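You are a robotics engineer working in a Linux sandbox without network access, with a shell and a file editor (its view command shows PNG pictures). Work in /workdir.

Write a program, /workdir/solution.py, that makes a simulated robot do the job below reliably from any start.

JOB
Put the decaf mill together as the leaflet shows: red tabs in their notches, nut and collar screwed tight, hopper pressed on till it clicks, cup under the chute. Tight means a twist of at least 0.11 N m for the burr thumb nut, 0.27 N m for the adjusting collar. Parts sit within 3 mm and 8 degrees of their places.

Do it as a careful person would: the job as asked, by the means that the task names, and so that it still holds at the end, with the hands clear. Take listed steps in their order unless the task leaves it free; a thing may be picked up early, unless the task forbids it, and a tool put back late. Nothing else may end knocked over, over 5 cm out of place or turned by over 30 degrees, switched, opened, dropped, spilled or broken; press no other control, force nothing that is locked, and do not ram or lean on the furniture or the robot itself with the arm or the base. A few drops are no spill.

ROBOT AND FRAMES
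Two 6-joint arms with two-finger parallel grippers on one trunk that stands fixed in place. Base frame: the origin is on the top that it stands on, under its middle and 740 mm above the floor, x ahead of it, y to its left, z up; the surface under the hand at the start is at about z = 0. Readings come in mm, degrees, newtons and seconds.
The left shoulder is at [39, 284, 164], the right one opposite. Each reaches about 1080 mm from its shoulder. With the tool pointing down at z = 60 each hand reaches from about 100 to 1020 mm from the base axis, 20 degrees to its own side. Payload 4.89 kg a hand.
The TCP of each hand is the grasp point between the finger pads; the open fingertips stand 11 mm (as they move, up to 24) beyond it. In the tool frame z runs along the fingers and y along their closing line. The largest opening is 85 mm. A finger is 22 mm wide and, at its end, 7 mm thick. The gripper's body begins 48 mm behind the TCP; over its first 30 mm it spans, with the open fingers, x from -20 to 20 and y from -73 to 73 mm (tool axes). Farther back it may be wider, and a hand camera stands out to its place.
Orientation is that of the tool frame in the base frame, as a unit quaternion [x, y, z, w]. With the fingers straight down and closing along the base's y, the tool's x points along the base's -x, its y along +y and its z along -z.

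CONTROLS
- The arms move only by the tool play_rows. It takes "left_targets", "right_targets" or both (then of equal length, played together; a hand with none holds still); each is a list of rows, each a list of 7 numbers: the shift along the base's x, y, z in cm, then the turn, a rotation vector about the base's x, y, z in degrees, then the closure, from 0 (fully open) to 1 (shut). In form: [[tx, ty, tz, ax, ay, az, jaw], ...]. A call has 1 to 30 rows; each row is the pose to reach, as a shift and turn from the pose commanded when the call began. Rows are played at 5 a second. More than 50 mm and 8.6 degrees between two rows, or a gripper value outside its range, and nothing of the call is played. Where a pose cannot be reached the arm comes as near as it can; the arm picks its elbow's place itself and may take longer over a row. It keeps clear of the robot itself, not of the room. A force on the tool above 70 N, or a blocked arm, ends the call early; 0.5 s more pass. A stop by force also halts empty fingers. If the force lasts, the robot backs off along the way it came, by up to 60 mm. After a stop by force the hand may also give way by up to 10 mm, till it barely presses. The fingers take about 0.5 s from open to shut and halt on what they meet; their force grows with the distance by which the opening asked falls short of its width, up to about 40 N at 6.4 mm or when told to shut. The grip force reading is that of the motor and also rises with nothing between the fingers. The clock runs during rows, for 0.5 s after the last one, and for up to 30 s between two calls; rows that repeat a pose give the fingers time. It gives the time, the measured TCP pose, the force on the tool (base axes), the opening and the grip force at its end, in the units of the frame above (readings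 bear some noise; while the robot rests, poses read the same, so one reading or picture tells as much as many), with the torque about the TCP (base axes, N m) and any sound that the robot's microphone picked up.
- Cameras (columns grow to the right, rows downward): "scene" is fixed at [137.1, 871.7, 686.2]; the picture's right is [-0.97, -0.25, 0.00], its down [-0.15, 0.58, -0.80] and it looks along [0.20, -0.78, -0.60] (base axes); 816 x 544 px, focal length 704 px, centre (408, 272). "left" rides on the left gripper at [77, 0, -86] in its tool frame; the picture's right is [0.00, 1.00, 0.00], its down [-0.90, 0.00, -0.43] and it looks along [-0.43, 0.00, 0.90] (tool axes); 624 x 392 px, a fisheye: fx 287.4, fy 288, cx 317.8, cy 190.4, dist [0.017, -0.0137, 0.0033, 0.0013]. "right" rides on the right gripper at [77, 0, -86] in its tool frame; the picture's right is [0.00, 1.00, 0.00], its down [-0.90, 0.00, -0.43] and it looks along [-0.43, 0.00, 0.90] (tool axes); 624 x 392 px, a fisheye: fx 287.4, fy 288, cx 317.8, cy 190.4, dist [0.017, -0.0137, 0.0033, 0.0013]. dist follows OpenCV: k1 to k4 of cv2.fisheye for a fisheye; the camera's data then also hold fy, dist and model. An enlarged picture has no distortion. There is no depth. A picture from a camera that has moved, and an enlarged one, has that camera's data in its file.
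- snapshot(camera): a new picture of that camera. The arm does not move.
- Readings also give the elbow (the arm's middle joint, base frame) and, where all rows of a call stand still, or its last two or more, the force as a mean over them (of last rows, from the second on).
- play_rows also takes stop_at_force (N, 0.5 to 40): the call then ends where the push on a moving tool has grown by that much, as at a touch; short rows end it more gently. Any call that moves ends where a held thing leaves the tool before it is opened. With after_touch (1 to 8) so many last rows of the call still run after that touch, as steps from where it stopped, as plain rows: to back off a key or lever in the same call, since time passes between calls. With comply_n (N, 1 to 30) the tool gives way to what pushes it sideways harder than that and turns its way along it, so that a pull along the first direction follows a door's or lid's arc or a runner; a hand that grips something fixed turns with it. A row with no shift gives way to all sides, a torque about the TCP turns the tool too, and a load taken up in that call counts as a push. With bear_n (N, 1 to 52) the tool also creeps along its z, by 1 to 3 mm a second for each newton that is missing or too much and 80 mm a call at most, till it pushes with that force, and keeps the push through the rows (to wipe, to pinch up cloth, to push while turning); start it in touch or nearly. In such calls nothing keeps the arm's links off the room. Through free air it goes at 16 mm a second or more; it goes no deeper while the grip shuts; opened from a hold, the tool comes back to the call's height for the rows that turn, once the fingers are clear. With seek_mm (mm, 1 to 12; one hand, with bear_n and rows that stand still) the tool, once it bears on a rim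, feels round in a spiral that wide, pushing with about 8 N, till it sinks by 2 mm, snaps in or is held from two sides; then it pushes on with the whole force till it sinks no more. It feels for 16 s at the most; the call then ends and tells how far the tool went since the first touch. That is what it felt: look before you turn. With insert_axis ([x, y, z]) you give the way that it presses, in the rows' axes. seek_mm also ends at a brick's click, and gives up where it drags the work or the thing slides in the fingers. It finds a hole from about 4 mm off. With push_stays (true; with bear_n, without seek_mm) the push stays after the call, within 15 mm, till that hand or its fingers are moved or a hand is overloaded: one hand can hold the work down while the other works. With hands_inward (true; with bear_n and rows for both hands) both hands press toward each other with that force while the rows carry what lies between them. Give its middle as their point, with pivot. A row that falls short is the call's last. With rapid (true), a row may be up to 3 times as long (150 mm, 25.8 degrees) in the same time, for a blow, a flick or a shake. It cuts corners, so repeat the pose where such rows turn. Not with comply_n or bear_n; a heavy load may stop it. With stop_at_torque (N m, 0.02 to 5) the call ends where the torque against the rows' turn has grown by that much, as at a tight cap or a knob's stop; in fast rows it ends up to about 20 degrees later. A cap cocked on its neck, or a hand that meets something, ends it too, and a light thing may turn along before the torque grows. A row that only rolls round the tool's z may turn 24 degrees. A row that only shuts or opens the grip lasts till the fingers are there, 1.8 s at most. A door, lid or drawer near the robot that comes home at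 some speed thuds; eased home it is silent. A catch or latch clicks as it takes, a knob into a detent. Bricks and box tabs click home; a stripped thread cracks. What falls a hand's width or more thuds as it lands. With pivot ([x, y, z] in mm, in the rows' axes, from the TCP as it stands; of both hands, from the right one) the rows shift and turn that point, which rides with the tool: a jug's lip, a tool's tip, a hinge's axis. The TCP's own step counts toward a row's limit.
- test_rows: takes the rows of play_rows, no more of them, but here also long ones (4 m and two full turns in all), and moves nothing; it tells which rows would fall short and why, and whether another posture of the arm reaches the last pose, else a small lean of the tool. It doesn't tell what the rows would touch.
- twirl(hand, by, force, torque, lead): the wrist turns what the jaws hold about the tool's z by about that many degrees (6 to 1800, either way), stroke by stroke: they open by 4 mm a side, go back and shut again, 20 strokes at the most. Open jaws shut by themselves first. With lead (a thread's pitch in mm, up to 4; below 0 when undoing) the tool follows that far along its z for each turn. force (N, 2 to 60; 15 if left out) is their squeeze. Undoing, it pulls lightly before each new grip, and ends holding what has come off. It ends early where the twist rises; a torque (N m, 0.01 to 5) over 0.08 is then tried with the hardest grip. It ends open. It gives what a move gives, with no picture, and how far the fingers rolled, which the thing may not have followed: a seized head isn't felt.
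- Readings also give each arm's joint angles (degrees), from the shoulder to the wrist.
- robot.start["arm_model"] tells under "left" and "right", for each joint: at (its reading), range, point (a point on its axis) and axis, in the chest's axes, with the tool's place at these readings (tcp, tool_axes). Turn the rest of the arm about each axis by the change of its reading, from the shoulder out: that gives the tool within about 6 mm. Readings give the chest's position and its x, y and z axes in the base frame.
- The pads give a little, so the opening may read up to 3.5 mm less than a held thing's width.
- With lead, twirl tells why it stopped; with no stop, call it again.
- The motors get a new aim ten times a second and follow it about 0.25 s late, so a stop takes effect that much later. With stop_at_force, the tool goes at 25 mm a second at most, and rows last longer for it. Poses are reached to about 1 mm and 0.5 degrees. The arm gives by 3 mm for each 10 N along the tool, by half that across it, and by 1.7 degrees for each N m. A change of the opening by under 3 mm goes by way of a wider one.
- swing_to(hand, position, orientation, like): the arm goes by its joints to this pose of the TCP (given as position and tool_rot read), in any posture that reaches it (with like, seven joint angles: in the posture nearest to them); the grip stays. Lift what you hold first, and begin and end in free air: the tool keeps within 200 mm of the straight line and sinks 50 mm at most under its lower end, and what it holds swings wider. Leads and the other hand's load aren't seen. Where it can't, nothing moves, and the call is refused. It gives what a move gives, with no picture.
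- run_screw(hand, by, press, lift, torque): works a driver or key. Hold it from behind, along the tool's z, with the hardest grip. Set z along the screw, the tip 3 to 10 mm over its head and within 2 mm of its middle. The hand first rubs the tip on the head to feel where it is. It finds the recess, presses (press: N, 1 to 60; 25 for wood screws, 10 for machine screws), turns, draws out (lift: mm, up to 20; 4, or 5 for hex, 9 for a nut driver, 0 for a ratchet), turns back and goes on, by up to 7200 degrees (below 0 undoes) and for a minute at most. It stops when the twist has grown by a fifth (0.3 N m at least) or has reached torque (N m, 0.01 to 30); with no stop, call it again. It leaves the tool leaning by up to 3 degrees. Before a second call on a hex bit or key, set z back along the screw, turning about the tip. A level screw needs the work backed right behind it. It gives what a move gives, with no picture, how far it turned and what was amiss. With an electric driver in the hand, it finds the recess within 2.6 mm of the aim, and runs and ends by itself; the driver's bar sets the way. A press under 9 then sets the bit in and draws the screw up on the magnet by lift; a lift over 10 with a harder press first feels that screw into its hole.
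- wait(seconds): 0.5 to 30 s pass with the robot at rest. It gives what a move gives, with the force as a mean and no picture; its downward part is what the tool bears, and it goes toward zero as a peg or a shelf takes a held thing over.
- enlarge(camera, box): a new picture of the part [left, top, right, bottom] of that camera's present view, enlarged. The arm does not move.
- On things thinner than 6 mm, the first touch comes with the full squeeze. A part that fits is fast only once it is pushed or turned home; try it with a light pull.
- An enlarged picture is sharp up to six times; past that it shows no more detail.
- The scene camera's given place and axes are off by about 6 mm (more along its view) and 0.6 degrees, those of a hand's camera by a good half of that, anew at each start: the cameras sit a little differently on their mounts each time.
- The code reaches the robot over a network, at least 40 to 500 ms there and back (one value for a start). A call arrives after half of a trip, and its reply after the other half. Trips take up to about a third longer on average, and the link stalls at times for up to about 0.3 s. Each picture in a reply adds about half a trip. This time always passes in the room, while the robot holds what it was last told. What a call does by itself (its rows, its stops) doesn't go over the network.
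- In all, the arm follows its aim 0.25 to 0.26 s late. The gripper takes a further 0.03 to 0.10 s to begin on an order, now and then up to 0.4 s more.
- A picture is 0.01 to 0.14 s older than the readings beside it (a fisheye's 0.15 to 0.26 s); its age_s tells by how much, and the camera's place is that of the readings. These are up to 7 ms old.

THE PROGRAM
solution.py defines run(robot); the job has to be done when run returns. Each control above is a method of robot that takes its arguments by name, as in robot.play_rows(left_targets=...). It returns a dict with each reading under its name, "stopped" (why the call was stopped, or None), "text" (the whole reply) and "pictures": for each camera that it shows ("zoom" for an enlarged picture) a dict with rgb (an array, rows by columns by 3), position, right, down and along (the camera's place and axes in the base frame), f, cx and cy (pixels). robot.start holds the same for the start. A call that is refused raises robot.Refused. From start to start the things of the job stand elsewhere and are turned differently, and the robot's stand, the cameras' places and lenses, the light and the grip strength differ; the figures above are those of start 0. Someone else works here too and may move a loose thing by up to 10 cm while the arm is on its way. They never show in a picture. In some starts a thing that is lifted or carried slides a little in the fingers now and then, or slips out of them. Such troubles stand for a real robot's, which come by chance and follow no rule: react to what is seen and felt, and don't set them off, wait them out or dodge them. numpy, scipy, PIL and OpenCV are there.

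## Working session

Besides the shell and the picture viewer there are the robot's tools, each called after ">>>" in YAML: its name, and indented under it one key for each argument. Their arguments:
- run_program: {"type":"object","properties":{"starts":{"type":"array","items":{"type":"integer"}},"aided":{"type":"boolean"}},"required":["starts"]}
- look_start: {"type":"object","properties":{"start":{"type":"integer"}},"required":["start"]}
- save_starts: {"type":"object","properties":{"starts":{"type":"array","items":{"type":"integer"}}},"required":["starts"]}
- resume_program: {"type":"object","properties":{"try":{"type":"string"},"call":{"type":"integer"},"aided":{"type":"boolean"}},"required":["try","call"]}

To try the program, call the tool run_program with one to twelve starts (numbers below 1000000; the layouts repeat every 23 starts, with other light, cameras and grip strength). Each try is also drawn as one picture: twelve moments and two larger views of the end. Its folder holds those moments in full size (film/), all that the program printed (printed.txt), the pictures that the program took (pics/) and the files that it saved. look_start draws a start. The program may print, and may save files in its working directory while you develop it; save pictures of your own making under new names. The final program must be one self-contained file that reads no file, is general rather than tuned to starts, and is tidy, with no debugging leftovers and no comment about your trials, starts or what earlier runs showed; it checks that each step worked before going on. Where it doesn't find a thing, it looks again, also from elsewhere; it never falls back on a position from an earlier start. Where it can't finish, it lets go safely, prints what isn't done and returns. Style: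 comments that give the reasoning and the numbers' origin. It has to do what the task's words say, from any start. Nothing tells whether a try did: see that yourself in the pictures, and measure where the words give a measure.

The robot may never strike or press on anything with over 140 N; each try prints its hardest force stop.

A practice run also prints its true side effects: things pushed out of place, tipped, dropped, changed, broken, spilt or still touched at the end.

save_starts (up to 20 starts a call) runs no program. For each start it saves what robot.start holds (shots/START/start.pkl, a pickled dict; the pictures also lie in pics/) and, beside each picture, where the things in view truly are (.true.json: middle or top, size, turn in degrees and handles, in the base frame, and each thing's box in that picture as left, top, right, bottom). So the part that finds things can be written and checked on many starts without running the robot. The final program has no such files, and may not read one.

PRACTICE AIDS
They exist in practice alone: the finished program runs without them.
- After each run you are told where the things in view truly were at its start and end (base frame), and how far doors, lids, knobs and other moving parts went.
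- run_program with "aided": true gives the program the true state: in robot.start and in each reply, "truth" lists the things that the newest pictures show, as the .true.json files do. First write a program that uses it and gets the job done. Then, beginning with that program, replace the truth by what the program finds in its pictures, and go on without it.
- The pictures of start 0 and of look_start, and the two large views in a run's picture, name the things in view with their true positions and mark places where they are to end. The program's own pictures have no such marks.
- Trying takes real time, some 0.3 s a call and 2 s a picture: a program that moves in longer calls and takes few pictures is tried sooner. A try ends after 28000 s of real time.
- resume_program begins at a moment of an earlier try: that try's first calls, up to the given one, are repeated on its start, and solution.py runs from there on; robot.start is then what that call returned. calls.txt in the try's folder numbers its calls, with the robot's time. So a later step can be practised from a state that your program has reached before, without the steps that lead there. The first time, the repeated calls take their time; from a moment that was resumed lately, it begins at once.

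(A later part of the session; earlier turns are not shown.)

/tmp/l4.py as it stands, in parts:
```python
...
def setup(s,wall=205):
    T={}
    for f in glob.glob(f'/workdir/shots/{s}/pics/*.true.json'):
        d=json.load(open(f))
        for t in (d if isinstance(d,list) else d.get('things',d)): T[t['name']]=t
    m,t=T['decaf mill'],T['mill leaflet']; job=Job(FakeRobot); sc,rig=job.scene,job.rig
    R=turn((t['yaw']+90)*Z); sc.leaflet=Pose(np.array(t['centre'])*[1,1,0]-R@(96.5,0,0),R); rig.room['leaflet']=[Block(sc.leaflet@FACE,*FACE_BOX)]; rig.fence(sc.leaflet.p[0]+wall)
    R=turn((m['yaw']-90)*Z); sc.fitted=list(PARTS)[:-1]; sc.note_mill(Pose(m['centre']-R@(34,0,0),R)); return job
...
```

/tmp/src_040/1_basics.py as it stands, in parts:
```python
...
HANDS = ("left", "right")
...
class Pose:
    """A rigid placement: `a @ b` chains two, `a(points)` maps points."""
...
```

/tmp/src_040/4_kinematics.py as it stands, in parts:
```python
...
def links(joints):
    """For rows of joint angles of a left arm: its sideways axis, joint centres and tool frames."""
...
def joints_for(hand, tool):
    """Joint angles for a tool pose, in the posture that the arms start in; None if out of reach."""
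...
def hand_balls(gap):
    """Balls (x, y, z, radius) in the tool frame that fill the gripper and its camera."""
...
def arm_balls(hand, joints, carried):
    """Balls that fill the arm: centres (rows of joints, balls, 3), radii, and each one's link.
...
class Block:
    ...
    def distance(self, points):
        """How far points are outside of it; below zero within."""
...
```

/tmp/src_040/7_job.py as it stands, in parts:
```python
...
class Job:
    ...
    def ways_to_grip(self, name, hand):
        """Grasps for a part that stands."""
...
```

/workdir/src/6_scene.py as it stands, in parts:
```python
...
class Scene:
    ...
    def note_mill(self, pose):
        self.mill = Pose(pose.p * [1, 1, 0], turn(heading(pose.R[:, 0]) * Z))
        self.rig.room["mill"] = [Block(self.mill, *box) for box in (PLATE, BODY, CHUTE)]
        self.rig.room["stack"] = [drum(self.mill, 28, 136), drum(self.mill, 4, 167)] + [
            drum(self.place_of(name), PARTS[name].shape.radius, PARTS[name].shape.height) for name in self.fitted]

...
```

```bash
cd /workdir; cat > /tmp/l6.py <<'P'
__name__='x'; exec(open('/tmp/l4.py').read())
job=setup(21); sc,rig=job.scene,job.rig; sc.fitted=[]; sc.note_mill(sc.mill)
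for yaw in (5,9,13,17,21):
  c,s=np.cos(np.radians(yaw)),np.sin(np.radians(yaw)); z=np.array([.734*c,.734*s,-.679]); x=np.array([-.679*c,-.679*s,-.734]); R=np.column_stack([x,np.cross(z,x),z])
  for p in ((493.1,-175.6,40.9),(493.1,-175.6,22),(493.7,-190.8,48)):
    q=joints_for('left',Pose(p,R)); C,r,l=arm_balls('left',q,hand_balls(30))
    d=np.min([b.distance(C[0])-r for b in rig.room['mill']+rig.room['stack']],0); print(yaw,p,[round(d[l==k].min()) for k in (1,2,3,4)],C[0][d.argmin()],links(q)[2],q)
P
python3 /tmp/l6.py
cat > /tmp/l7.py <<'P'
__name__='x'; exec(open('/tmp/l4.py').read())
W=[214,226,226,230,230,222,218,214,218,226,210,226,206,210,222,226,226,214,234,218,202,242,230]
for s in (4,13,19,12,6,8):
    for dw in (0,-6,-25):
        if dw and s!=4: continue
        job=setup(s,W[s]+dw); print(s,dw,*[np.array([g.merit for g in job.ways_to_grip('cup',h)[::24]]).round(0) for h in HANDS])
P
python3 /tmp/l7.py
```

```text
5 (493.1, -175.6, 40.9) [311, -11, -14, 72] [386.69 -35.7  158.33] [[376.79 -42.49 158.33]] [ 55.59  46.31  93.44 167.72 129.75  50.3 ]
5 (493.1, -175.6, 22) [301, -29, -30, 72] [386.69 -35.7  139.43] [[376.79 -42.49 139.43]] [ 55.59  48.29  93.34 169.59 129.75  50.3 ]
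5 (493.7, -190.8, 48) [311, 2, -1, 87] [388.95 -51.43 166.23] [[378.96 -58.09 166.23]] [ 56.29  46.78  90.68 164.9  130.07  51.11]
9 (493.1, -175.6, 40.9) [311, -3, -5, 76] [388.04 -46.4  163.77] [[378.08 -53.1  163.77]] [ 56.09  46.6   91.6  162.68 131.74  55.62]
9 (493.1, -175.6, 22) [301, -19, -23, 76] [388.04 -46.4  144.87] [[378.08 -53.1  144.87]] [ 56.09  48.53  91.54 164.55 131.74  55.62]
9 (493.7, -190.8, 48) [310, 12, 8, 92] [390.28 -62.11 171.76] [[380.24 -68.69 171.76]] [ 56.76  47.12  88.77 159.82 132.01  56.45]
13 (493.1, -175.6, 40.9) [311, 8, 4, 81] [390.14 -56.98 169.81] [[380.14 -63.61 169.81]] [ 56.5   46.91  89.64 157.28 133.43  61.16]
13 (493.1, -175.6, 22) [300, -7, -13, 81] [390.14 -56.98 150.91] [[380.14 -63.61 150.91]] [ 56.5   48.78  89.61 159.14 133.43  61.16]
13 (493.7, -190.8, 48) [309, 23, 18, 96] [392.37 -72.7  177.87] [[382.28 -79.21 177.87]] [ 57.15  47.48  86.73 154.37 133.66  62.01]
17 (493.1, -175.6, 40.9) [310, 19, 14, 84] [393.04 -67.5  176.38] [[383.   -74.06 176.38]] [ 56.83  47.24  87.54 151.54 134.83  66.87]
17 (493.1, -175.6, 22) [300, 5, -1, 84] [393.04 -67.5  157.48] [[383.   -74.06 157.48]] [ 56.83  49.07  87.56 153.39 134.83  66.87]
17 (493.7, -190.8, 48) [308, 35, 30, 99] [395.26 -83.23 184.51] [[385.14 -89.69 184.51]] [ 57.46  47.88  84.55 148.58 135.01  67.74]
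21 (493.1, -175.6, 40.9) [308, 31, 26, 87] [396.77 -77.98 183.42] [[386.7  -84.5  183.42]] [ 57.07  47.63  85.29 145.52 135.9   72.72]
21 (493.1, -175.6, 22) [299, 17, 11, 87] [396.77 -77.98 164.52] [[386.7  -84.5  164.52]] [ 57.07  49.4   85.36 147.35 135.9   72.72]
21 (493.7, -190.8, 48) [306, 47, 42, 102] [399.   -93.75 191.59] [[ 388.86 -100.16  191.59]] [ 57.7   48.35  82.21 142.52 136.04  73.6 ]
4 0 [-inf -inf -inf -inf -inf -inf -inf] [ -1. -inf -inf -inf -inf -inf -inf]
4 -6 [-inf -inf -inf -inf -inf -inf -inf] [ -1. -inf -inf -inf -inf -inf -inf]
4 -25 [-inf -inf -inf -inf -inf -inf -inf] [-inf -inf -inf -inf -inf -inf -inf]
13 0 [  4. -inf -inf -inf  -5. -inf -inf] [  4.   2.  -7. -13.  -1.  -7. -13.]
19 0 [  4.   2. -inf -inf  -1.  -7. -inf] [ 4.  2. -2. -9. -1. -2. -9.]
12 0 [  4.   2.  -5. -11.  -1.  -2. -11.] [ 4.  2. -1. -6. -1. -1. -5.]
6 0 [  3.   0. -inf -inf  -3. -inf -inf] [  2. -inf -inf -inf  -6. -inf -inf]
8 0 [  1.   1.  -3. -inf  -1.  -3. -inf] [  1.  -2.  -6. -13.  -1.  -4. -13.]
```

```bash
cd /workdir; ls; ls src dev; cat dev/build.sh; wc -l src/*; md5sum solution.py dev/solution_040.py
```

```text
__pycache__
dev
pics
runs
shots
solution.py
src
src_v1
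start0
view
dev:
base.py
build.sh
c1.py
c2.py
c3.py
c4.py
c5.py
c6.py
c7.py
corner.py
cov.py
cup.py
d0.py
d1.py
d2.py
d3.py
d4.py
d5.py
d6.py
d7.py
drop.py
drop2.py
e0.py
e1.py
e2.py
e3.py
e4.py
e5.py
e6.py
e7.py
e8.py
ev.sh
ex
ex.py
flip.py
fresh.py
g1.py
g2.py
h1.py
h2.py
harness.py
ho.py
ih.py
j1.py
k1.py
layouts0.pkl
layouts1.pkl
leaf.py
lib.py
lm.py
m1.py
m14.pkl
m2.py
m3.py
mem.py
mkex.py
mktones.py
mounts020.pkl
ortho.py
p1.py
p2.py
p3.py
p4.py
par.sh
probe.py
prof.py
pt.py
r1.py
r2.py
r3.py
reach.py
rec.py
ridge.py
s0.py
s1.py
sheet.py
sl.sh
slips.py
solution_032.py
solution_036.py
solution_040.py
st.py
sub.py
sum.py
sv.py
sv2.py
sx.py
t1.py
t2.py
t3.py
t4.py
t5.py
t6.py
tile.py
tl.py
tones.pkl
tp.py
trace.py
vx.py

src:
0_header.py
1_basics.py
2a_shape.py
2b_parts.py
3_vision.py
3b_search.py
4_kinematics.py
5_rig.py
6_scene.py
7_job.py
#!/bin/bash
cd /workdir; python3 - "$@" <<'P'
import glob,sys
fs=sorted(glob.glob('src/[0-7]*.py'))+sys.argv[1:]; t=[open(f).read().strip('\n') for f in fs]
open('solution.py','w').write(t[0]+'\n\n'+'\n\n\n'.join(t[1:]).replace('\n\n\n\n','\n\n\n')+'\n')
P
python3 -m py_compile solution.py
    10 src/0_header.py
   107 src/1_basics.py
   101 src/2a_shape.py
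   106 src/2b_parts.py
   195 src/3_vision.py
   102 src/3b_search.py
   137 src/4_kinematics.py
   338 src/5_rig.py
   521 src/6_scene.py
   549 src/7_job.py
  2166 total
59cf5d89225bd636297e73211c0393cb  solution.py
59cf5d89225bd636297e73211c0393cb  dev/solution_040.py
```

```bash
cd /workdir; cat src/6_scene.py
```

```text
# ---------------------------------------------------------------------------------------------
# The scene: where things are, and the looking that finds it out.
# ---------------------------------------------------------------------------------------------

STANDING = 40  # degrees; on the edge of a board a part that stands leans by up to 30
EVERY_WAY = directions(range(0, 181, 10), 11)


def upright(yaw):
    """The tool pointing down, rolled by `yaw` about the vertical."""
    return turn(yaw * Z) @ DOWN


def corners(pose, box):
    return pose(list(itertools.product(*zip(*box))))


def any_way(part):
    """About how a part can come to rest on the table, in steps that move its ends by 12 mm at most."""
    return directions((0, 25, 70, 92, 115, 155, 180), min(700 / part.shape.span, 28))


def sharpened(pictures, part, pose, levels, bonus):
    """Score and pose of the best match within 6 mm and 30 degrees of a coarse one, on one of these levels."""
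    near = [axis for axis in EVERY_WAY if angle(axis, pose.axis) < 31]
    places = np.vstack([grid(pose(part.middle) * [1, 1, 0] + level * Z, 6, 2) for level in levels])
    return best_places(pictures, part.shape, map(part.shape.resting, near), places, 1.5, bonus=bonus)[0]


class Scene:
    CRUISE = 95  # height of all travel: the tallest loose part, askew on a board, reaches 88
    MATCH = 0.42  # the least score that is worth a close look; a part in plain view has 0.6 to 1

    def __init__(self, rig):
        self.rig = rig
        self.at = {}  # name: pose of the foot of each loose part
        self.fitted = []  # names of the parts that are in their places
        self.mill, self.leaflet, self.boards = None, None, []
        self.calibrated = set()
        self.table_tone = {}  # hand: the bare table as that camera sees it
        self.finds = []  # the places where searches ended
        self.first_look = []  # pictures of the table before anything was touched
        # Till the room has been seen, the hands go no lower and no farther ahead than they start.
        starts = np.array([rig.tool(hand).p for hand in HANDS])
        rig.floor = starts[:, 2].min() - 30
        rig.fence(starts[:, 0].max() + 70)

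    # --- bookkeeping

    def note(self, name, pose):
        self.at[name] = pose
        self.rig.room[name] = [drum(pose, PARTS[name].shape.radius, PARTS[name].shape.height)]

    def forget(self, name):
        self.at.pop(name, None)
        self.rig.room.pop(name, None)

    def strike_out(self, name):
        """A part is about to leave its place: the first pictures will no longer tell how that looks."""
        for picture in self.first_look:
            picture.blank(self.at[name](PARTS[name].shape.hull))

    def note_mill(self, pose):
        self.mill = Pose(pose.p * [1, 1, 0], turn(heading(pose.R[:, 0]) * Z))
        self.rig.room["mill"] = [Block(self.mill, *box) for box in (PLATE, BODY, CHUTE)]
        self.rig.room["stack"] = [drum(self.mill, 28, 136), drum(self.mill, 4, 167)] + [
            drum(self.place_of(name), PARTS[name].shape.radius, PARTS[name].shape.height) for name in self.fitted]

    def place_of(self, name):
        return self.mill @ Pose((HOLDER * (name == "cup"), 0, PARTS[name].seat))

    def top(self):
        return max([167] + [PARTS[name].seat + PARTS[name].shape.height for name in self.fitted])

    def slabs(self):
        """The flat things that a part can stand on, the table first."""
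        return ([Block(Pose(), (-2000, -2000, -500), (2000, 2000, 0))]
                + [Block(board, *BOARD_BOX) for board in self.boards] + [Block(self.mill, *PLATE)])

    def solids(self):
        """The slabs, the mill's body, and each section of what stands on that."""
        bounds = [(*np.min(section, axis=0), *np.max(section, axis=0)) for section in mill_shape(self.fitted).sections]
        return self.slabs() + [Block(self.mill, *BODY)] + [drum(self.mill, radius, top, foot, bore)
                                                           for bore, foot, radius, top in bounds]

    def on_ground(self, places):
        """The places, each at the height of what lies under it."""
        level = places * [1, 1, 0]
        heights = [np.where(slab.distance(level + Z) < 0, 2 * slab.half[2], 0) for slab in self.slabs()[1:]]
        return level + np.max(heights, axis=0)[:, None] * Z

    # --- the whole table

    def overview(self, shift):
        """Eight pictures that cover the table from the robot's feet to the wall, most of it from
        two sides; the robot itself is blanked in them."""
        rig, pictures = self.rig, []
        ball = unit(corners(Pose(), ((-1, -1, -1), (1, 1, 1))).tolist() + [*np.eye(3), *-np.eye(3)])
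        for hand, x, pitch in (("left", 440, -5), ("right", 440, -5), ("right", 300, 20), ("left", 300, 20)):
            rig.open_wide(hand)
            rig.travel(hand, Pose(np.add((x, 170, 380), shift) * MIRROR[hand], turn(pitch * Y) @ DOWN))
            for left in (98, 298):
                picture = rig.enlarge(hand, (left, 0, left + 240, 240))
                for block in MAST[:3] + FEET:
                    picture.blank(corners(block.local.inverse(), block.half * [[-0.8, -0.8, -1], [0.8, 0.8, 1]]))
                for box in finger_boxes(picture.gap):
                    picture.blank(corners(picture.tool, box))
                for arm in HANDS:
                    centres, radii, link = arm_balls(arm, rig.joints(arm), hand_balls(85))
                    for centre, radius in itertools.compress(zip(centres[0], radii), (link < 3) | (arm != hand)):
                        picture.blank(centre + 0.9 * radius * ball)
                pictures.append(picture)
        return pictures

    def survey(self, shift, wanted, fallen):
        """Find all that there is; gives the poses that the wanted part may have, the likeliest first."""
        pictures = self.overview(shift)
        if not (self.find_leaflet(pictures) and self.find_mill(pictures, (330, 0, 0), (300, 420))):
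            return []
        self.find_boards(pictures)
        for hand in HANDS:
            if hand not in self.calibrated:
                self.calibrate(hand)
        self.find_wall(pictures)
        self.first_look = self.first_look or pictures
        return self.find_parts(pictures, wanted, fallen or any(shift), self.first_look if fallen else [])

    def chances(self, name, fallen, at_mill):
        """Poses that a part may have, the likeliest first, looking from ever new places.

        One that has `fallen` may lie any way up; one lost `at_mill` is first sought on the mill."""
        last_seen = [self.at[name]] if name in self.at else []
        if at_mill and not last_seen:
            yield from self.find_on_mill(name)
        for shift in ((0, 0, 0), (-40, 90, 20), (-60, -80, 40)):
            found = self.survey(shift, name, fallen)
            if self.mill:
                yield from last_seen * (not any(shift)) + found
                yield from self.find_on_mill(name)

    def seek(self, name, fallen, at_mill):
        """Look over the table afresh and find a part, checking each chance from close by.

        Where two finds in a row have led to nothing, something else may look like it: that
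        place is passed over for once."""
        doubted = len(self.finds) > 1 and norm(self.finds[-1] - self.finds[-2]) < 8
        passed, self.finds = (self.finds[-1:], []) if doubted else ([], self.finds)
        for pose in self.chances(name, fallen, at_mill):
            self.note(name, pose)
            with contextlib.suppress(Trouble):
                self.examine(HANDS[int(pose.p[1] < 0)], name)
                if all(norm(self.at[name].p - place) > 8 for place in passed):
                    self.finds.append(self.at[name].p)
                    return
            self.forget(name)
        missing = "leaflet" if self.leaflet is None else "mill" if self.mill is None else PARTS[name].title
        raise Unseen(f"the {missing} is nowhere to be seen")

    def find_leaflet(self, pictures):
        places = grid((480, 100, 0), (220, 400), 8)
        score, pose = best_places(pictures, LEAFLET, spun(range(-12, 13, 3)), places, 5)[0]
        if score > 0.35:
            self.leaflet = pose
            self.rig.room["leaflet"] = [Block(pose @ FACE, *FACE_BOX)]
            self.rig.fence(pose.p[0] + 205)  # the easel is 195 deep, and the wall is behind it
        return self.leaflet is not None

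    def find_wall(self, pictures):
        """The table ends 210 to 255 mm behind the leaflet's foot, where the wood's warmth drops by 0.05 or more."""
        wood = None
        for depth in (170, *range(208, 261, 4)):
            line = grid(self.leaflet.p + (depth, -450, 0), (0, 200), 10)  # to the right of the easel
            seen = np.vstack([picture.colours(line[picture.shows(line)])
                              for picture in pictures if picture.hand == "right"])
            if len(seen) < 15:
                return
            warmth = np.median(tone(seen)[:, 1])
            wood = warmth if wood is None else wood
            if warmth < wood - 0.03:
                return self.rig.fence(self.leaflet.p[0] + depth - 6)

    def find_mill(self, pictures, middle, reach):
        """The round seat gives the place, whichever way the mill is turned; its outline the turn."""
        whole = mill_shape(self.fitted, outline=True)
        spots = best_places(pictures, mill_shape(self.fitted), [Pose()], grid(middle, reach, 4), 2.5, count=2)
        score, pose = max((best_places(pictures, whole, spun(range(0, 360, 5)), grid(spot.p, 4, 4), 3)[0]
                           for _, spot in spots), key=lambda match: match[0])
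        if score < 0.33:
            return False
        pose = fit(pictures, whole, pose, [5, 5, 0.1, 0.01, 0.01, 4], (4, 2, 1)).pose
        # Unless it has been moved, its place is better known from close by.
        if self.mill is None or max(norm(pose(x * X) - self.mill(x * X)) for x in (0, HOLDER)) > 6:
            self.note_mill(pose)
        self.rig.floor = self.CRUISE
        return True

    def find_boards(self, pictures):
        matches = best_places(pictures, BOARD, spun(range(-12, 13, 3)), grid((330, 0, 0), (240, 440), 8), 5, 2, 180)
        self.boards = [fit(pictures, BOARD, pose, [8, 8, 0.1, 0.01, 0.01, 3], (8, 4, 2)).pose
                       for score, pose in matches if score > 0.45]

    def likeness(self, pictures, name, points):
        """How far (0 to 0.6) the pictures show the part's colour, for each of several sets of points."""
        part, total, seen = PARTS[name], 0, 0.3
        for picture in pictures:
            pixels = picture.project(points)[0]
            shown = sample(picture.open, pixels) * np.all((pixels > 0) & (pixels < picture.size), axis=-1)
            off = (tone(sample(picture.rgb, pixels)) - self.table_tone[picture.hand] - part.tone) / part.tone_spread
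            total += np.mean(shown * np.exp(-0.5 * np.sum(off ** 2, axis=-1)), axis=-1)
            seen += shown.mean(axis=-1)
        return 0.6 * total / seen

    def find_parts(self, pictures, wanted, lying, before):
        """Note where the loose parts stand; the wanted one may also be `lying`.

        Among so many attitudes some always fit a corner of the mill or of a board, so edges and
        colours that are also in pictures from `before` its fall do not count."""
        for picture in pictures:
            picture.blank(corners(self.leaflet @ FACE, ((0, -210, 0), (305, 210, 0))))
            for box in (BODY, CHUTE, ((-30, -30, 125), (30, 30, self.top() - 20))):
                picture.blank(corners(self.mill, box))
        places = self.on_ground(grid((358, 0, 0), (428, 660), 4))
        places = places[places[:, 0] < self.leaflet.p[0] + 245]  # the easel and the strip of table behind it
        fixtures = MAST + FEET + self.rig.room["leaflet"] + [Block(self.mill, *BODY)]
        places = places[np.min([block.distance(places + Z) for block in fixtures], axis=0) > 0]
        bare = places[places[:, 2] == 0][::7]
        for hand in HANDS:
            self.table_tone[hand] = np.median(np.vstack([
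                tone(picture.colours(bare[picture.shows(bare) & (sample(picture.open, picture.project(bare)[0]) > 0)]))
                for picture in pictures if picture.hand == hand]), axis=0)
        matches = [match for name in PARTS if name not in self.fitted
                   for match in self.matches(pictures, name, [Z], places)]
        huddled = []
        if lying:  # a small part can then look like a piece of a larger one: such matches come last
            self.allot([match for match in matches if match[0] != wanted])
            apart = np.full(len(places), True)
            for name, pose in self.at.items():
                apart &= (np.linalg.norm((places - pose(PARTS[name].middle))[:, :2], axis=1)
                          > PARTS[name].shape.radius + 0.7 * PARTS[wanted].shape.radius)
            matches += self.matches(pictures, wanted, any_way(PARTS[wanted]), places[apart], before)
            if before and not apart.all():
                huddled = [max(self.matches(pictures, wanted, any_way(PARTS[wanted]), places[~apart], before),
                               key=lambda match: match[1])]
        for picture in self.first_look:
            picture.shed()
        return ([pose for name, pose in self.allot(matches) if name == wanted][:5]
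                + [pose for _, score, pose in huddled if score > self.MATCH])

    def matches(self, pictures, name, axes, places, before=()):
        """A part's name, score and pose for its four best matches with its axis about one of these ways."""
        part = PARTS[name]

        def bonus(R, spots):  # its colour says little where the ground round it has that colour too
            around = (spots[:, None] + R @ part.middle) * [1, 1, 0] + circle(part.shape.span + 5, 0, 10)
            skins = spots[:, None] + part.skin @ R.T
            usual = np.maximum(self.likeness(pictures, name, around) / 2, self.likeness(before, name, skins))
            return self.likeness(pictures, name, skins) - usual - np.maximum(scan(before, part.shape, R, spots, 2), 0)

        for _, pose in best_places(pictures, part.shape, map(part.shape.resting, axes), places, 2.5, 4, 30, bonus):
            level, board = self.on_ground(pose(part.middle)[None])[0, 2], BOARD_BOX[1][2]
            yield name, *sharpened(pictures, part, pose, (max(level - board, 0), max(level, board)), bonus)

    def allot(self, matches):
        """Note each part at its best match. The surest go first, and no two parts can be in one place,
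        but for a small one within a large one. Gives the names and poses of all that remain possible."""
        possible = []
        for name in PARTS:
            self.forget(name)
        for name, score, pose in sorted(matches, key=lambda match: -match[1]):
            rivals = list(self.at.items()) + [match for match in possible if match[0] == name]
< truncated lines 272-293 >
...)], block.local(points + 0 * eyes), block.local(eyes))
                  for block in blocks]
        return views, 1 - np.any(hidden, axis=0).mean(axis=1)

    def pictures_of(self, hand, points, radius, ignore, pitches=(0, -18)):
        """One close picture after the other, each from a new side."""
        rig, middle, rays = self.rig, points.mean(axis=0), []
        rig.open_wide(hand)
        views, plain = self.viewpoints(hand, points, (180, 215, 250, 300), pitches, ignore)
        eyes = np.array([view(rig.camera[hand].p) for view in views]) - middle
        while True:
            novelty = [min([45] + [angle(eye, ray) for ray in rays]) / 45 for eye in eyes]
            best = np.argmax(3 * plain + 2 * np.array(novelty) - np.linalg.norm(eyes, axis=1) / 150
                             - rig.effort(hand, views) / 250)
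            rig.travel(hand, views[best])
            rays.append(eyes[best])
            yield rig.photo(hand, middle, radius)

    def calibrate(self, hand):
        """Find a camera's true mount: the one with which views of the seat agree. They are taken
        from all sides, from near and far, and with the seat in the middle or far off to a side."""
        rig, shape, fits = self.rig, mill_shape(), []
        point = self.mill(148 * Z)
        rig.open_wide(hand)
        for roll, pitch, distance, *off_axis in ((0, 25, 340), (0, 0, 150), (100, 5, 270, 12, 30), (100, 0, 190),
                                                 (0, -20, 190), (-100, 0, 190), (-100, 5, 270, 12, -30)):
            views = self.viewpoints(hand, point[None], (distance, distance + 50), (pitch,), ("stack",), off_axis)[0]
            rig.travel(hand, min(views, key=lambda view: abs(joints_for(hand, view)[5] - roll) + view.p[2] / 2))
            picture = rig.photo(hand, point, 42)
            # A picture alone puts the seat somewhere within the errors of the mount, most of all in depth.
            across, ray = grid((0, 0, 0), 15, 1.2) @ picture.eye.R.T, unit(point - picture.eye.p)
            rough = [best_places([picture], shape, [self.mill], across + depth * ray, 1)[0][1]
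                     for depth in range(-18, 19, 6)]
            fits.append(max((fit([picture], shape, pose, [5, 5, 5, 0.01, 0.01, 2], (1.5, 1, 0.6)) for pose in rough),
                            key=lambda found: found.merit))
        matches, pose = [found.matches[0].settled(found.pose) for found in fits if found.support > 0.4], self.mill
        if len(matches) < 5:
            raise Trouble(f"the {hand} camera does not see the mill where it was")
        for _ in range(4):
            pose = improve(matches, pose, self.mill, [10, 10, 0.3, 0.01, 0.01, 2], 0.2, with_mount=True)
        found = fit([match.picture for match in matches], shape, pose, [2, 2, 1, 0.01, 0.01, 3], (1, 0.6))
        if found.support < 0.4:
            rig.mounts[hand] = Pose()
            raise Trouble(f"the {hand} camera's views of the mill do not agree")
        self.note_mill(found.pose)
        self.calibrated.add(hand)

    def covers(self, pose):
        """What may hide a loose part at this pose: the mill, if the part is on it."""
        on_mill = pose.p[2] > 100 or norm((pose.p - self.place_of("cup").p)[:2]) < 45
        return [(mill_shape(self.fitted), self.mill)] if on_mill else []

    def believable(self, name, found):
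        """Whether a fit has the part's colour, and rests on something without being sunk into it."""
        part, pose = PARTS[name], found.pose
        hull = pose(part.shape.hull)
        ground = min(block.distance(hull).min() for block in self.slabs() + [Block(self.mill, *BODY)])
        if ground < -5 or min(block.distance(pose(part.middle)) for block in MAST + FEET) < 3:
            return False
        rest = min(block.distance(hull).min()
                   for thing, blocks in self.rig.room.items() if thing != name for block in blocks)
        likeness = self.likeness([match.picture for match in found.matches], name, pose(part.skin))
        shaded = norm((pose.p - self.mill.p)[:2]) < 20 and part.tone[1] < 0  # within the mill's seat, greys mislead
        # The fainter a part's edges are, the more its colour has to tell.
        return min(ground, rest) < 11 and (shaded or likeness * part.shape.clear > 0.028)

    def accept(self, name, found):
        """Take a fit of a loose part as its place, if the pictures bear it out."""
        part, pose = PARTS[name], found.pose
        if found.support < 1.2 * part.shape.clear or not self.believable(name, found):
            self.forget(name)
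            raise Trouble(f"the {part.title} is not where it was")
        if name == "seal" and pose.axis[2] < 0:  # it is the same both ways up
            pose = pose.turned(turn(180 * pose.R[:, 0]), pose(part.middle))
        if angle(pose.axis, Z) < 3.5:  # nothing here rests at so small a slant: it stands flat
            pose = pose.turned(swing(pose.axis, Z), pose(part.middle))
            level = min((0, BOARD_BOX[1][2], PLATE[1][2]), key=lambda z: abs(z - pose.p[2]))
            pose = pose.shifted(Z * (level - pose.p[2]) * (abs(level - pose.p[2]) < 3))
        self.note(name, pose)
        self.rig.fence(max(self.rig.wall, pose(part.shape.hull)[:, 0].max()))  # the wall can only be behind it

    def rough_poses(self, pictures, name, guess):
        """The best matches of a part near a guess, which may be the wrong way up and some 20 mm off."""
        part = PARTS[name]
        low = guess.p[2] - part.shape.resting(guess.axis).p[2]
        slack = min(part.shape.span / 20, 1.2)  # blurred more, a small part's edges drown in its glints
        local = grid(guess(part.middle) * [1, 1, 0], 8 + part.shape.span / 3, 1.5 * slack)
        places = np.vstack([local + z * Z for z in ((0, 7) if low < 11 else (low - 4, low, low + 4))])
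        found = best_places(pictures, part.shape, map(part.shape.resting, EVERY_WAY), places, slack,
                            6 * len(pictures) - 6, 7)
        return [guess] + [pose for _, pose in found]

    def best_fit(self, pictures, name, poses):
        """The best close fit from these poses. A part's widest band looks the same both ways up, so
        the best one is also tried turned over about that."""
        part = PARTS[name]
        found = max((pin_down(pictures, part.shape, pose, self.covers(pose)) for pose in poses),
                    key=lambda match: match.merit)
        flipped = found.pose.turned(turn(180 * found.pose.R[:, 0]), found.pose(part.waist))
        return max(found, pin_down(pictures, part.shape, flipped, self.covers(flipped)), key=lambda match: match.merit)

    def examine(self, hand, name):
        """Two close pictures of a loose part give its place and its attitude; the ring may take
        more, till a tab shows. Gives the pictures."""
        part, guess = PARTS[name], self.at[name]
        # If it lies the other way round than it seems to, it reaches out on the other side of its waist.
        field = part.shape.span + 16 + norm(part.waist - part.middle) * (angle(guess.axis, Z) > STANDING)
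        source = self.pictures_of(hand, guess(part.skin + Z), field, (name, "stack"),
                                  (-18,) if name == "ring" else (0, -18))
        pictures = [next(source)]
        for _ in range(3):  # a chance likeness does not last from other sides, and a true one grows
            pictures.append(next(source))
            found = self.best_fit(pictures, name, self.rough_poses(pictures, name, guess))
            if not 0.9 < found.support / part.shape.clear < 1.4:
                break
        self.accept(name, found)
        while name == "ring" and angle(self.at[name].axis, Z) < STANDING:
            turned = with_tabs_seen(pictures, self.at[name])
            if turned:
                self.note(name, turned)
                break
            if len(pictures) == 5:
                raise Trouble("the ring's red tabs do not show")
            pictures.append(next(source))
        return pictures

    def confirm(self, hand, name, pictures):
        """A last picture from just over the part: it must still be there, and is measured better."""
        part, pose = PARTS[name], self.at[name]
        picture = self.rig.photo(hand, pose(part.middle), part.shape.span + 8)
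        found = fit([picture], part.shape, pose, [1, 1, 1, 2, 2, 0.01], (1.5, 1, 0.6), self.covers(pose))
        if found.support >= part.shape.clear:
            found = fit(pictures + [picture], part.shape, pose, [2, 2, 2, 4, 4, 0.01], (1.2, 0.6), self.covers(pose))
        self.accept(name, found)

    def look_at_mill(self, hand):
        """Measure the mill again with the camera of the hand that is to work on it, as the two
        arms' readings differ by a millimetre. The wide picture gives its turn."""
        rig, seat = self.rig, mill_shape(self.fitted)
        pictures = [rig.photo(hand, self.mill(145 * Z), 45), rig.photo(hand, self.mill((35, 0, 50)), 130)]
        covers = [(PARTS[rig.held[hand][0]].shape, rig.tool(hand) @ rig.held[hand][1])]
        # Its many circles match in several places a millimetre or two apart, so try more than one.
        rough = [self.mill] + [pose for _, pose in
                               best_places(pictures[:1], seat, [self.mill], grid((0, 0, 0), 9, 0.7), 0.6, 3, 1.3)]
        found = max((fit(pictures[:1], seat, pose, [1, 1, 0.1, 0.01, 0.01, 0.01], (1, 0.6), covers) for pose in rough),
                    key=lambda match: match.support)
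        if found.support < 0.3:
            raise Trouble("the mill is not where it was")
        turns = [fit(pictures[1:], OUTLINE, found.pose @ turned, [0.01] * 5 + [3], (3, 1.5, 0.8), covers)
                 for turned in spun((0, -3, 3, -7, 7))]
        best = max(turns, key=lambda match: match.support)
        self.note_mill(best.pose if best.support > 0.25 else found.pose)

    def look_at_holder(self, hand):
        """Measure the cup's place by its ridge and the plate's edges, looking past the cup in the hand."""
        rig, place = self.rig, self.place_of("cup")
        points = place([(x, y, 2) for x in (0, 23, 46) for y in (-54, 0, 54)])
        views, plain = self.viewpoints(hand, points, (210, 250, 300), range(-30, 31, 15), (), (20,))
        heights = np.array([view.p[2] for view in views])
        tilts = np.array([angle((view @ rig.held[hand][1]).axis, Z) for view in views])
        rig.travel(hand, views[np.argmax(6 * plain - heights / 150 - tilts / 30 - rig.effort(hand, views) / 300)])
        picture = rig.photo(hand, place(10 * X), 80)
        covers = [(mill_shape(self.fitted), self.mill), (PARTS["cup"].shape, picture.tool @ rig.held[hand][1])]
        stances = [place @ turned for turned in spun(range(-4, 5))]
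        rough = [place] + [pose for _, pose in
                           best_places([picture], APRON, stances, grid((0, 0, 0), 8, 1), 0.7, 5, 1.3)]
        found = max((fit([picture], APRON, pose, [2, 2, 0.1, 0.01, 0.01, 1], (1.2, 0.7), covers) for pose in rough),
                    key=lambda match: match.support)
        if found.support < 0.33:
            raise Trouble("the mill is not where it was")
        self.note_mill(found.pose @ Pose(-HOLDER * X))

    def inspect(self, hand, name):
        """Look from aside at a part that has been let go of: does it sit in its place?

        Its height has been felt already; this shows that the fingers left it there. The mill may
        have been nudged meanwhile, so the part is judged against the mill in the same picture."""
        part, place = PARTS[name], self.place_of(name)
        picture = next(self.pictures_of(hand, place(part.skin + Z * part.middle), part.shape.span + 16,
                                        ("stack", name), (-12,)))
        stack, mill = mill_shape(self.fitted, outline=name == "cup"), self.mill
        if name != "cup":
            mill = best_places([picture], mill_shape(self.fitted + [name]), [mill], grid((0, 0, 0), 4, 0.8), 0.7)[0][1]
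        nudged = mill @ self.mill.inverse() @ place
        found = fit([picture], part.shape, nudged, [0.7, 0.7, 1, 2, 2, 0.01], covers=[(stack, mill)])
        off = min(norm(found.pose.p - pose.p) for pose in (place, nudged))
        if name == "cup" and place.inverse()(found.pose.p)[0] > 1.6:  # out of the ridge's open side
            return False
        return found.support > 0.9 * part.shape.clear and off < 2.6 and angle(found.pose.axis, Z) < 6

    def find_on_mill(self, name):
        """Look for a part on top of the mill, or for the cup on its plate; gives the poses that it may have."""
        part, place = PARTS[name], self.place_of(name)
        hand = HANDS[int(place.p[1] < 0)]
        source = self.pictures_of(hand, place(circle(30, 15, 10)), part.shape.span + 45, ("stack", name))
        pictures = [next(source), next(source)]
        heights = np.arange(part.seat, part.entry + 6, 4)
        centred = np.vstack([grid(place.p * [1, 1, 0] + z * Z, 12, 2) for z in heights])
        astray = np.vstack([grid(place.p * [1, 1, 0] + z * Z, 48, 3)
                            for z in np.arange(min(125, part.seat), part.entry, 6)])
        rough = []

        def bonus(R, spots):
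            return self.likeness(pictures, name, spots[:, None] + part.skin @ R.T)

        for axes, places in ((directions((0, 10, 20, 30), 11), centred), (directions(range(0, 181, 20), 20), astray)):
            for _, pose in best_places(pictures, part.shape, map(part.shape.resting, axes), places, 2, 3, 10, bonus):
                level = pose.p[2] - part.shape.resting(pose.axis).p[2]
                rough += [pose, sharpened(pictures, part, pose, level + np.arange(-4, 5, 2), bonus)[1]]
        found = self.best_fit(pictures, name, rough)
        return [found.pose] if found.support > part.shape.clear and self.believable(name, found) else []


def with_tabs_seen(pictures, ring):
    """The ring's pose, turned so that its red tabs lie on its y axis; None if no picture shows one."""
    radius, height, width = TAB
    best = (0, 0)
    for picture in pictures:
        points = ring(circle(radius, height, 360))
        facing = np.sum(unit(picture.eye.p - points) * (circle(1, 0, 360) @ ring.R.T), axis=1)
        # Wood is warm too, but only on a tab does red stand far above green: by 0.4 to 0.8 here.
        red = np.max(np.log(picture.colours([points, points - 1.5 * ring.axis]) + 25) @ [1, -1.6, 0.6], axis=0)
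        red = np.clip((red - np.median(red) - 0.12) / 0.12, 0, 1) * (facing > 0.12) * picture.shows(points)
        share = np.mean([np.roll(red, k) for k in range(-(width // 2), width // 2 + 1)], axis=0)
        middle = share.argmax()
        near = wrap(np.arange(360) - middle)
        if share[middle] > 0.7:  # of those that show a tab, the most frontal picture is the truest
            best = max(best, (facing[middle], middle + np.average(near, weights=red * (np.abs(near) < width))))
    return ring @ Pose(R=turn(wrap(best[1] - 90, 180) * Z)) if best[0] else None
```

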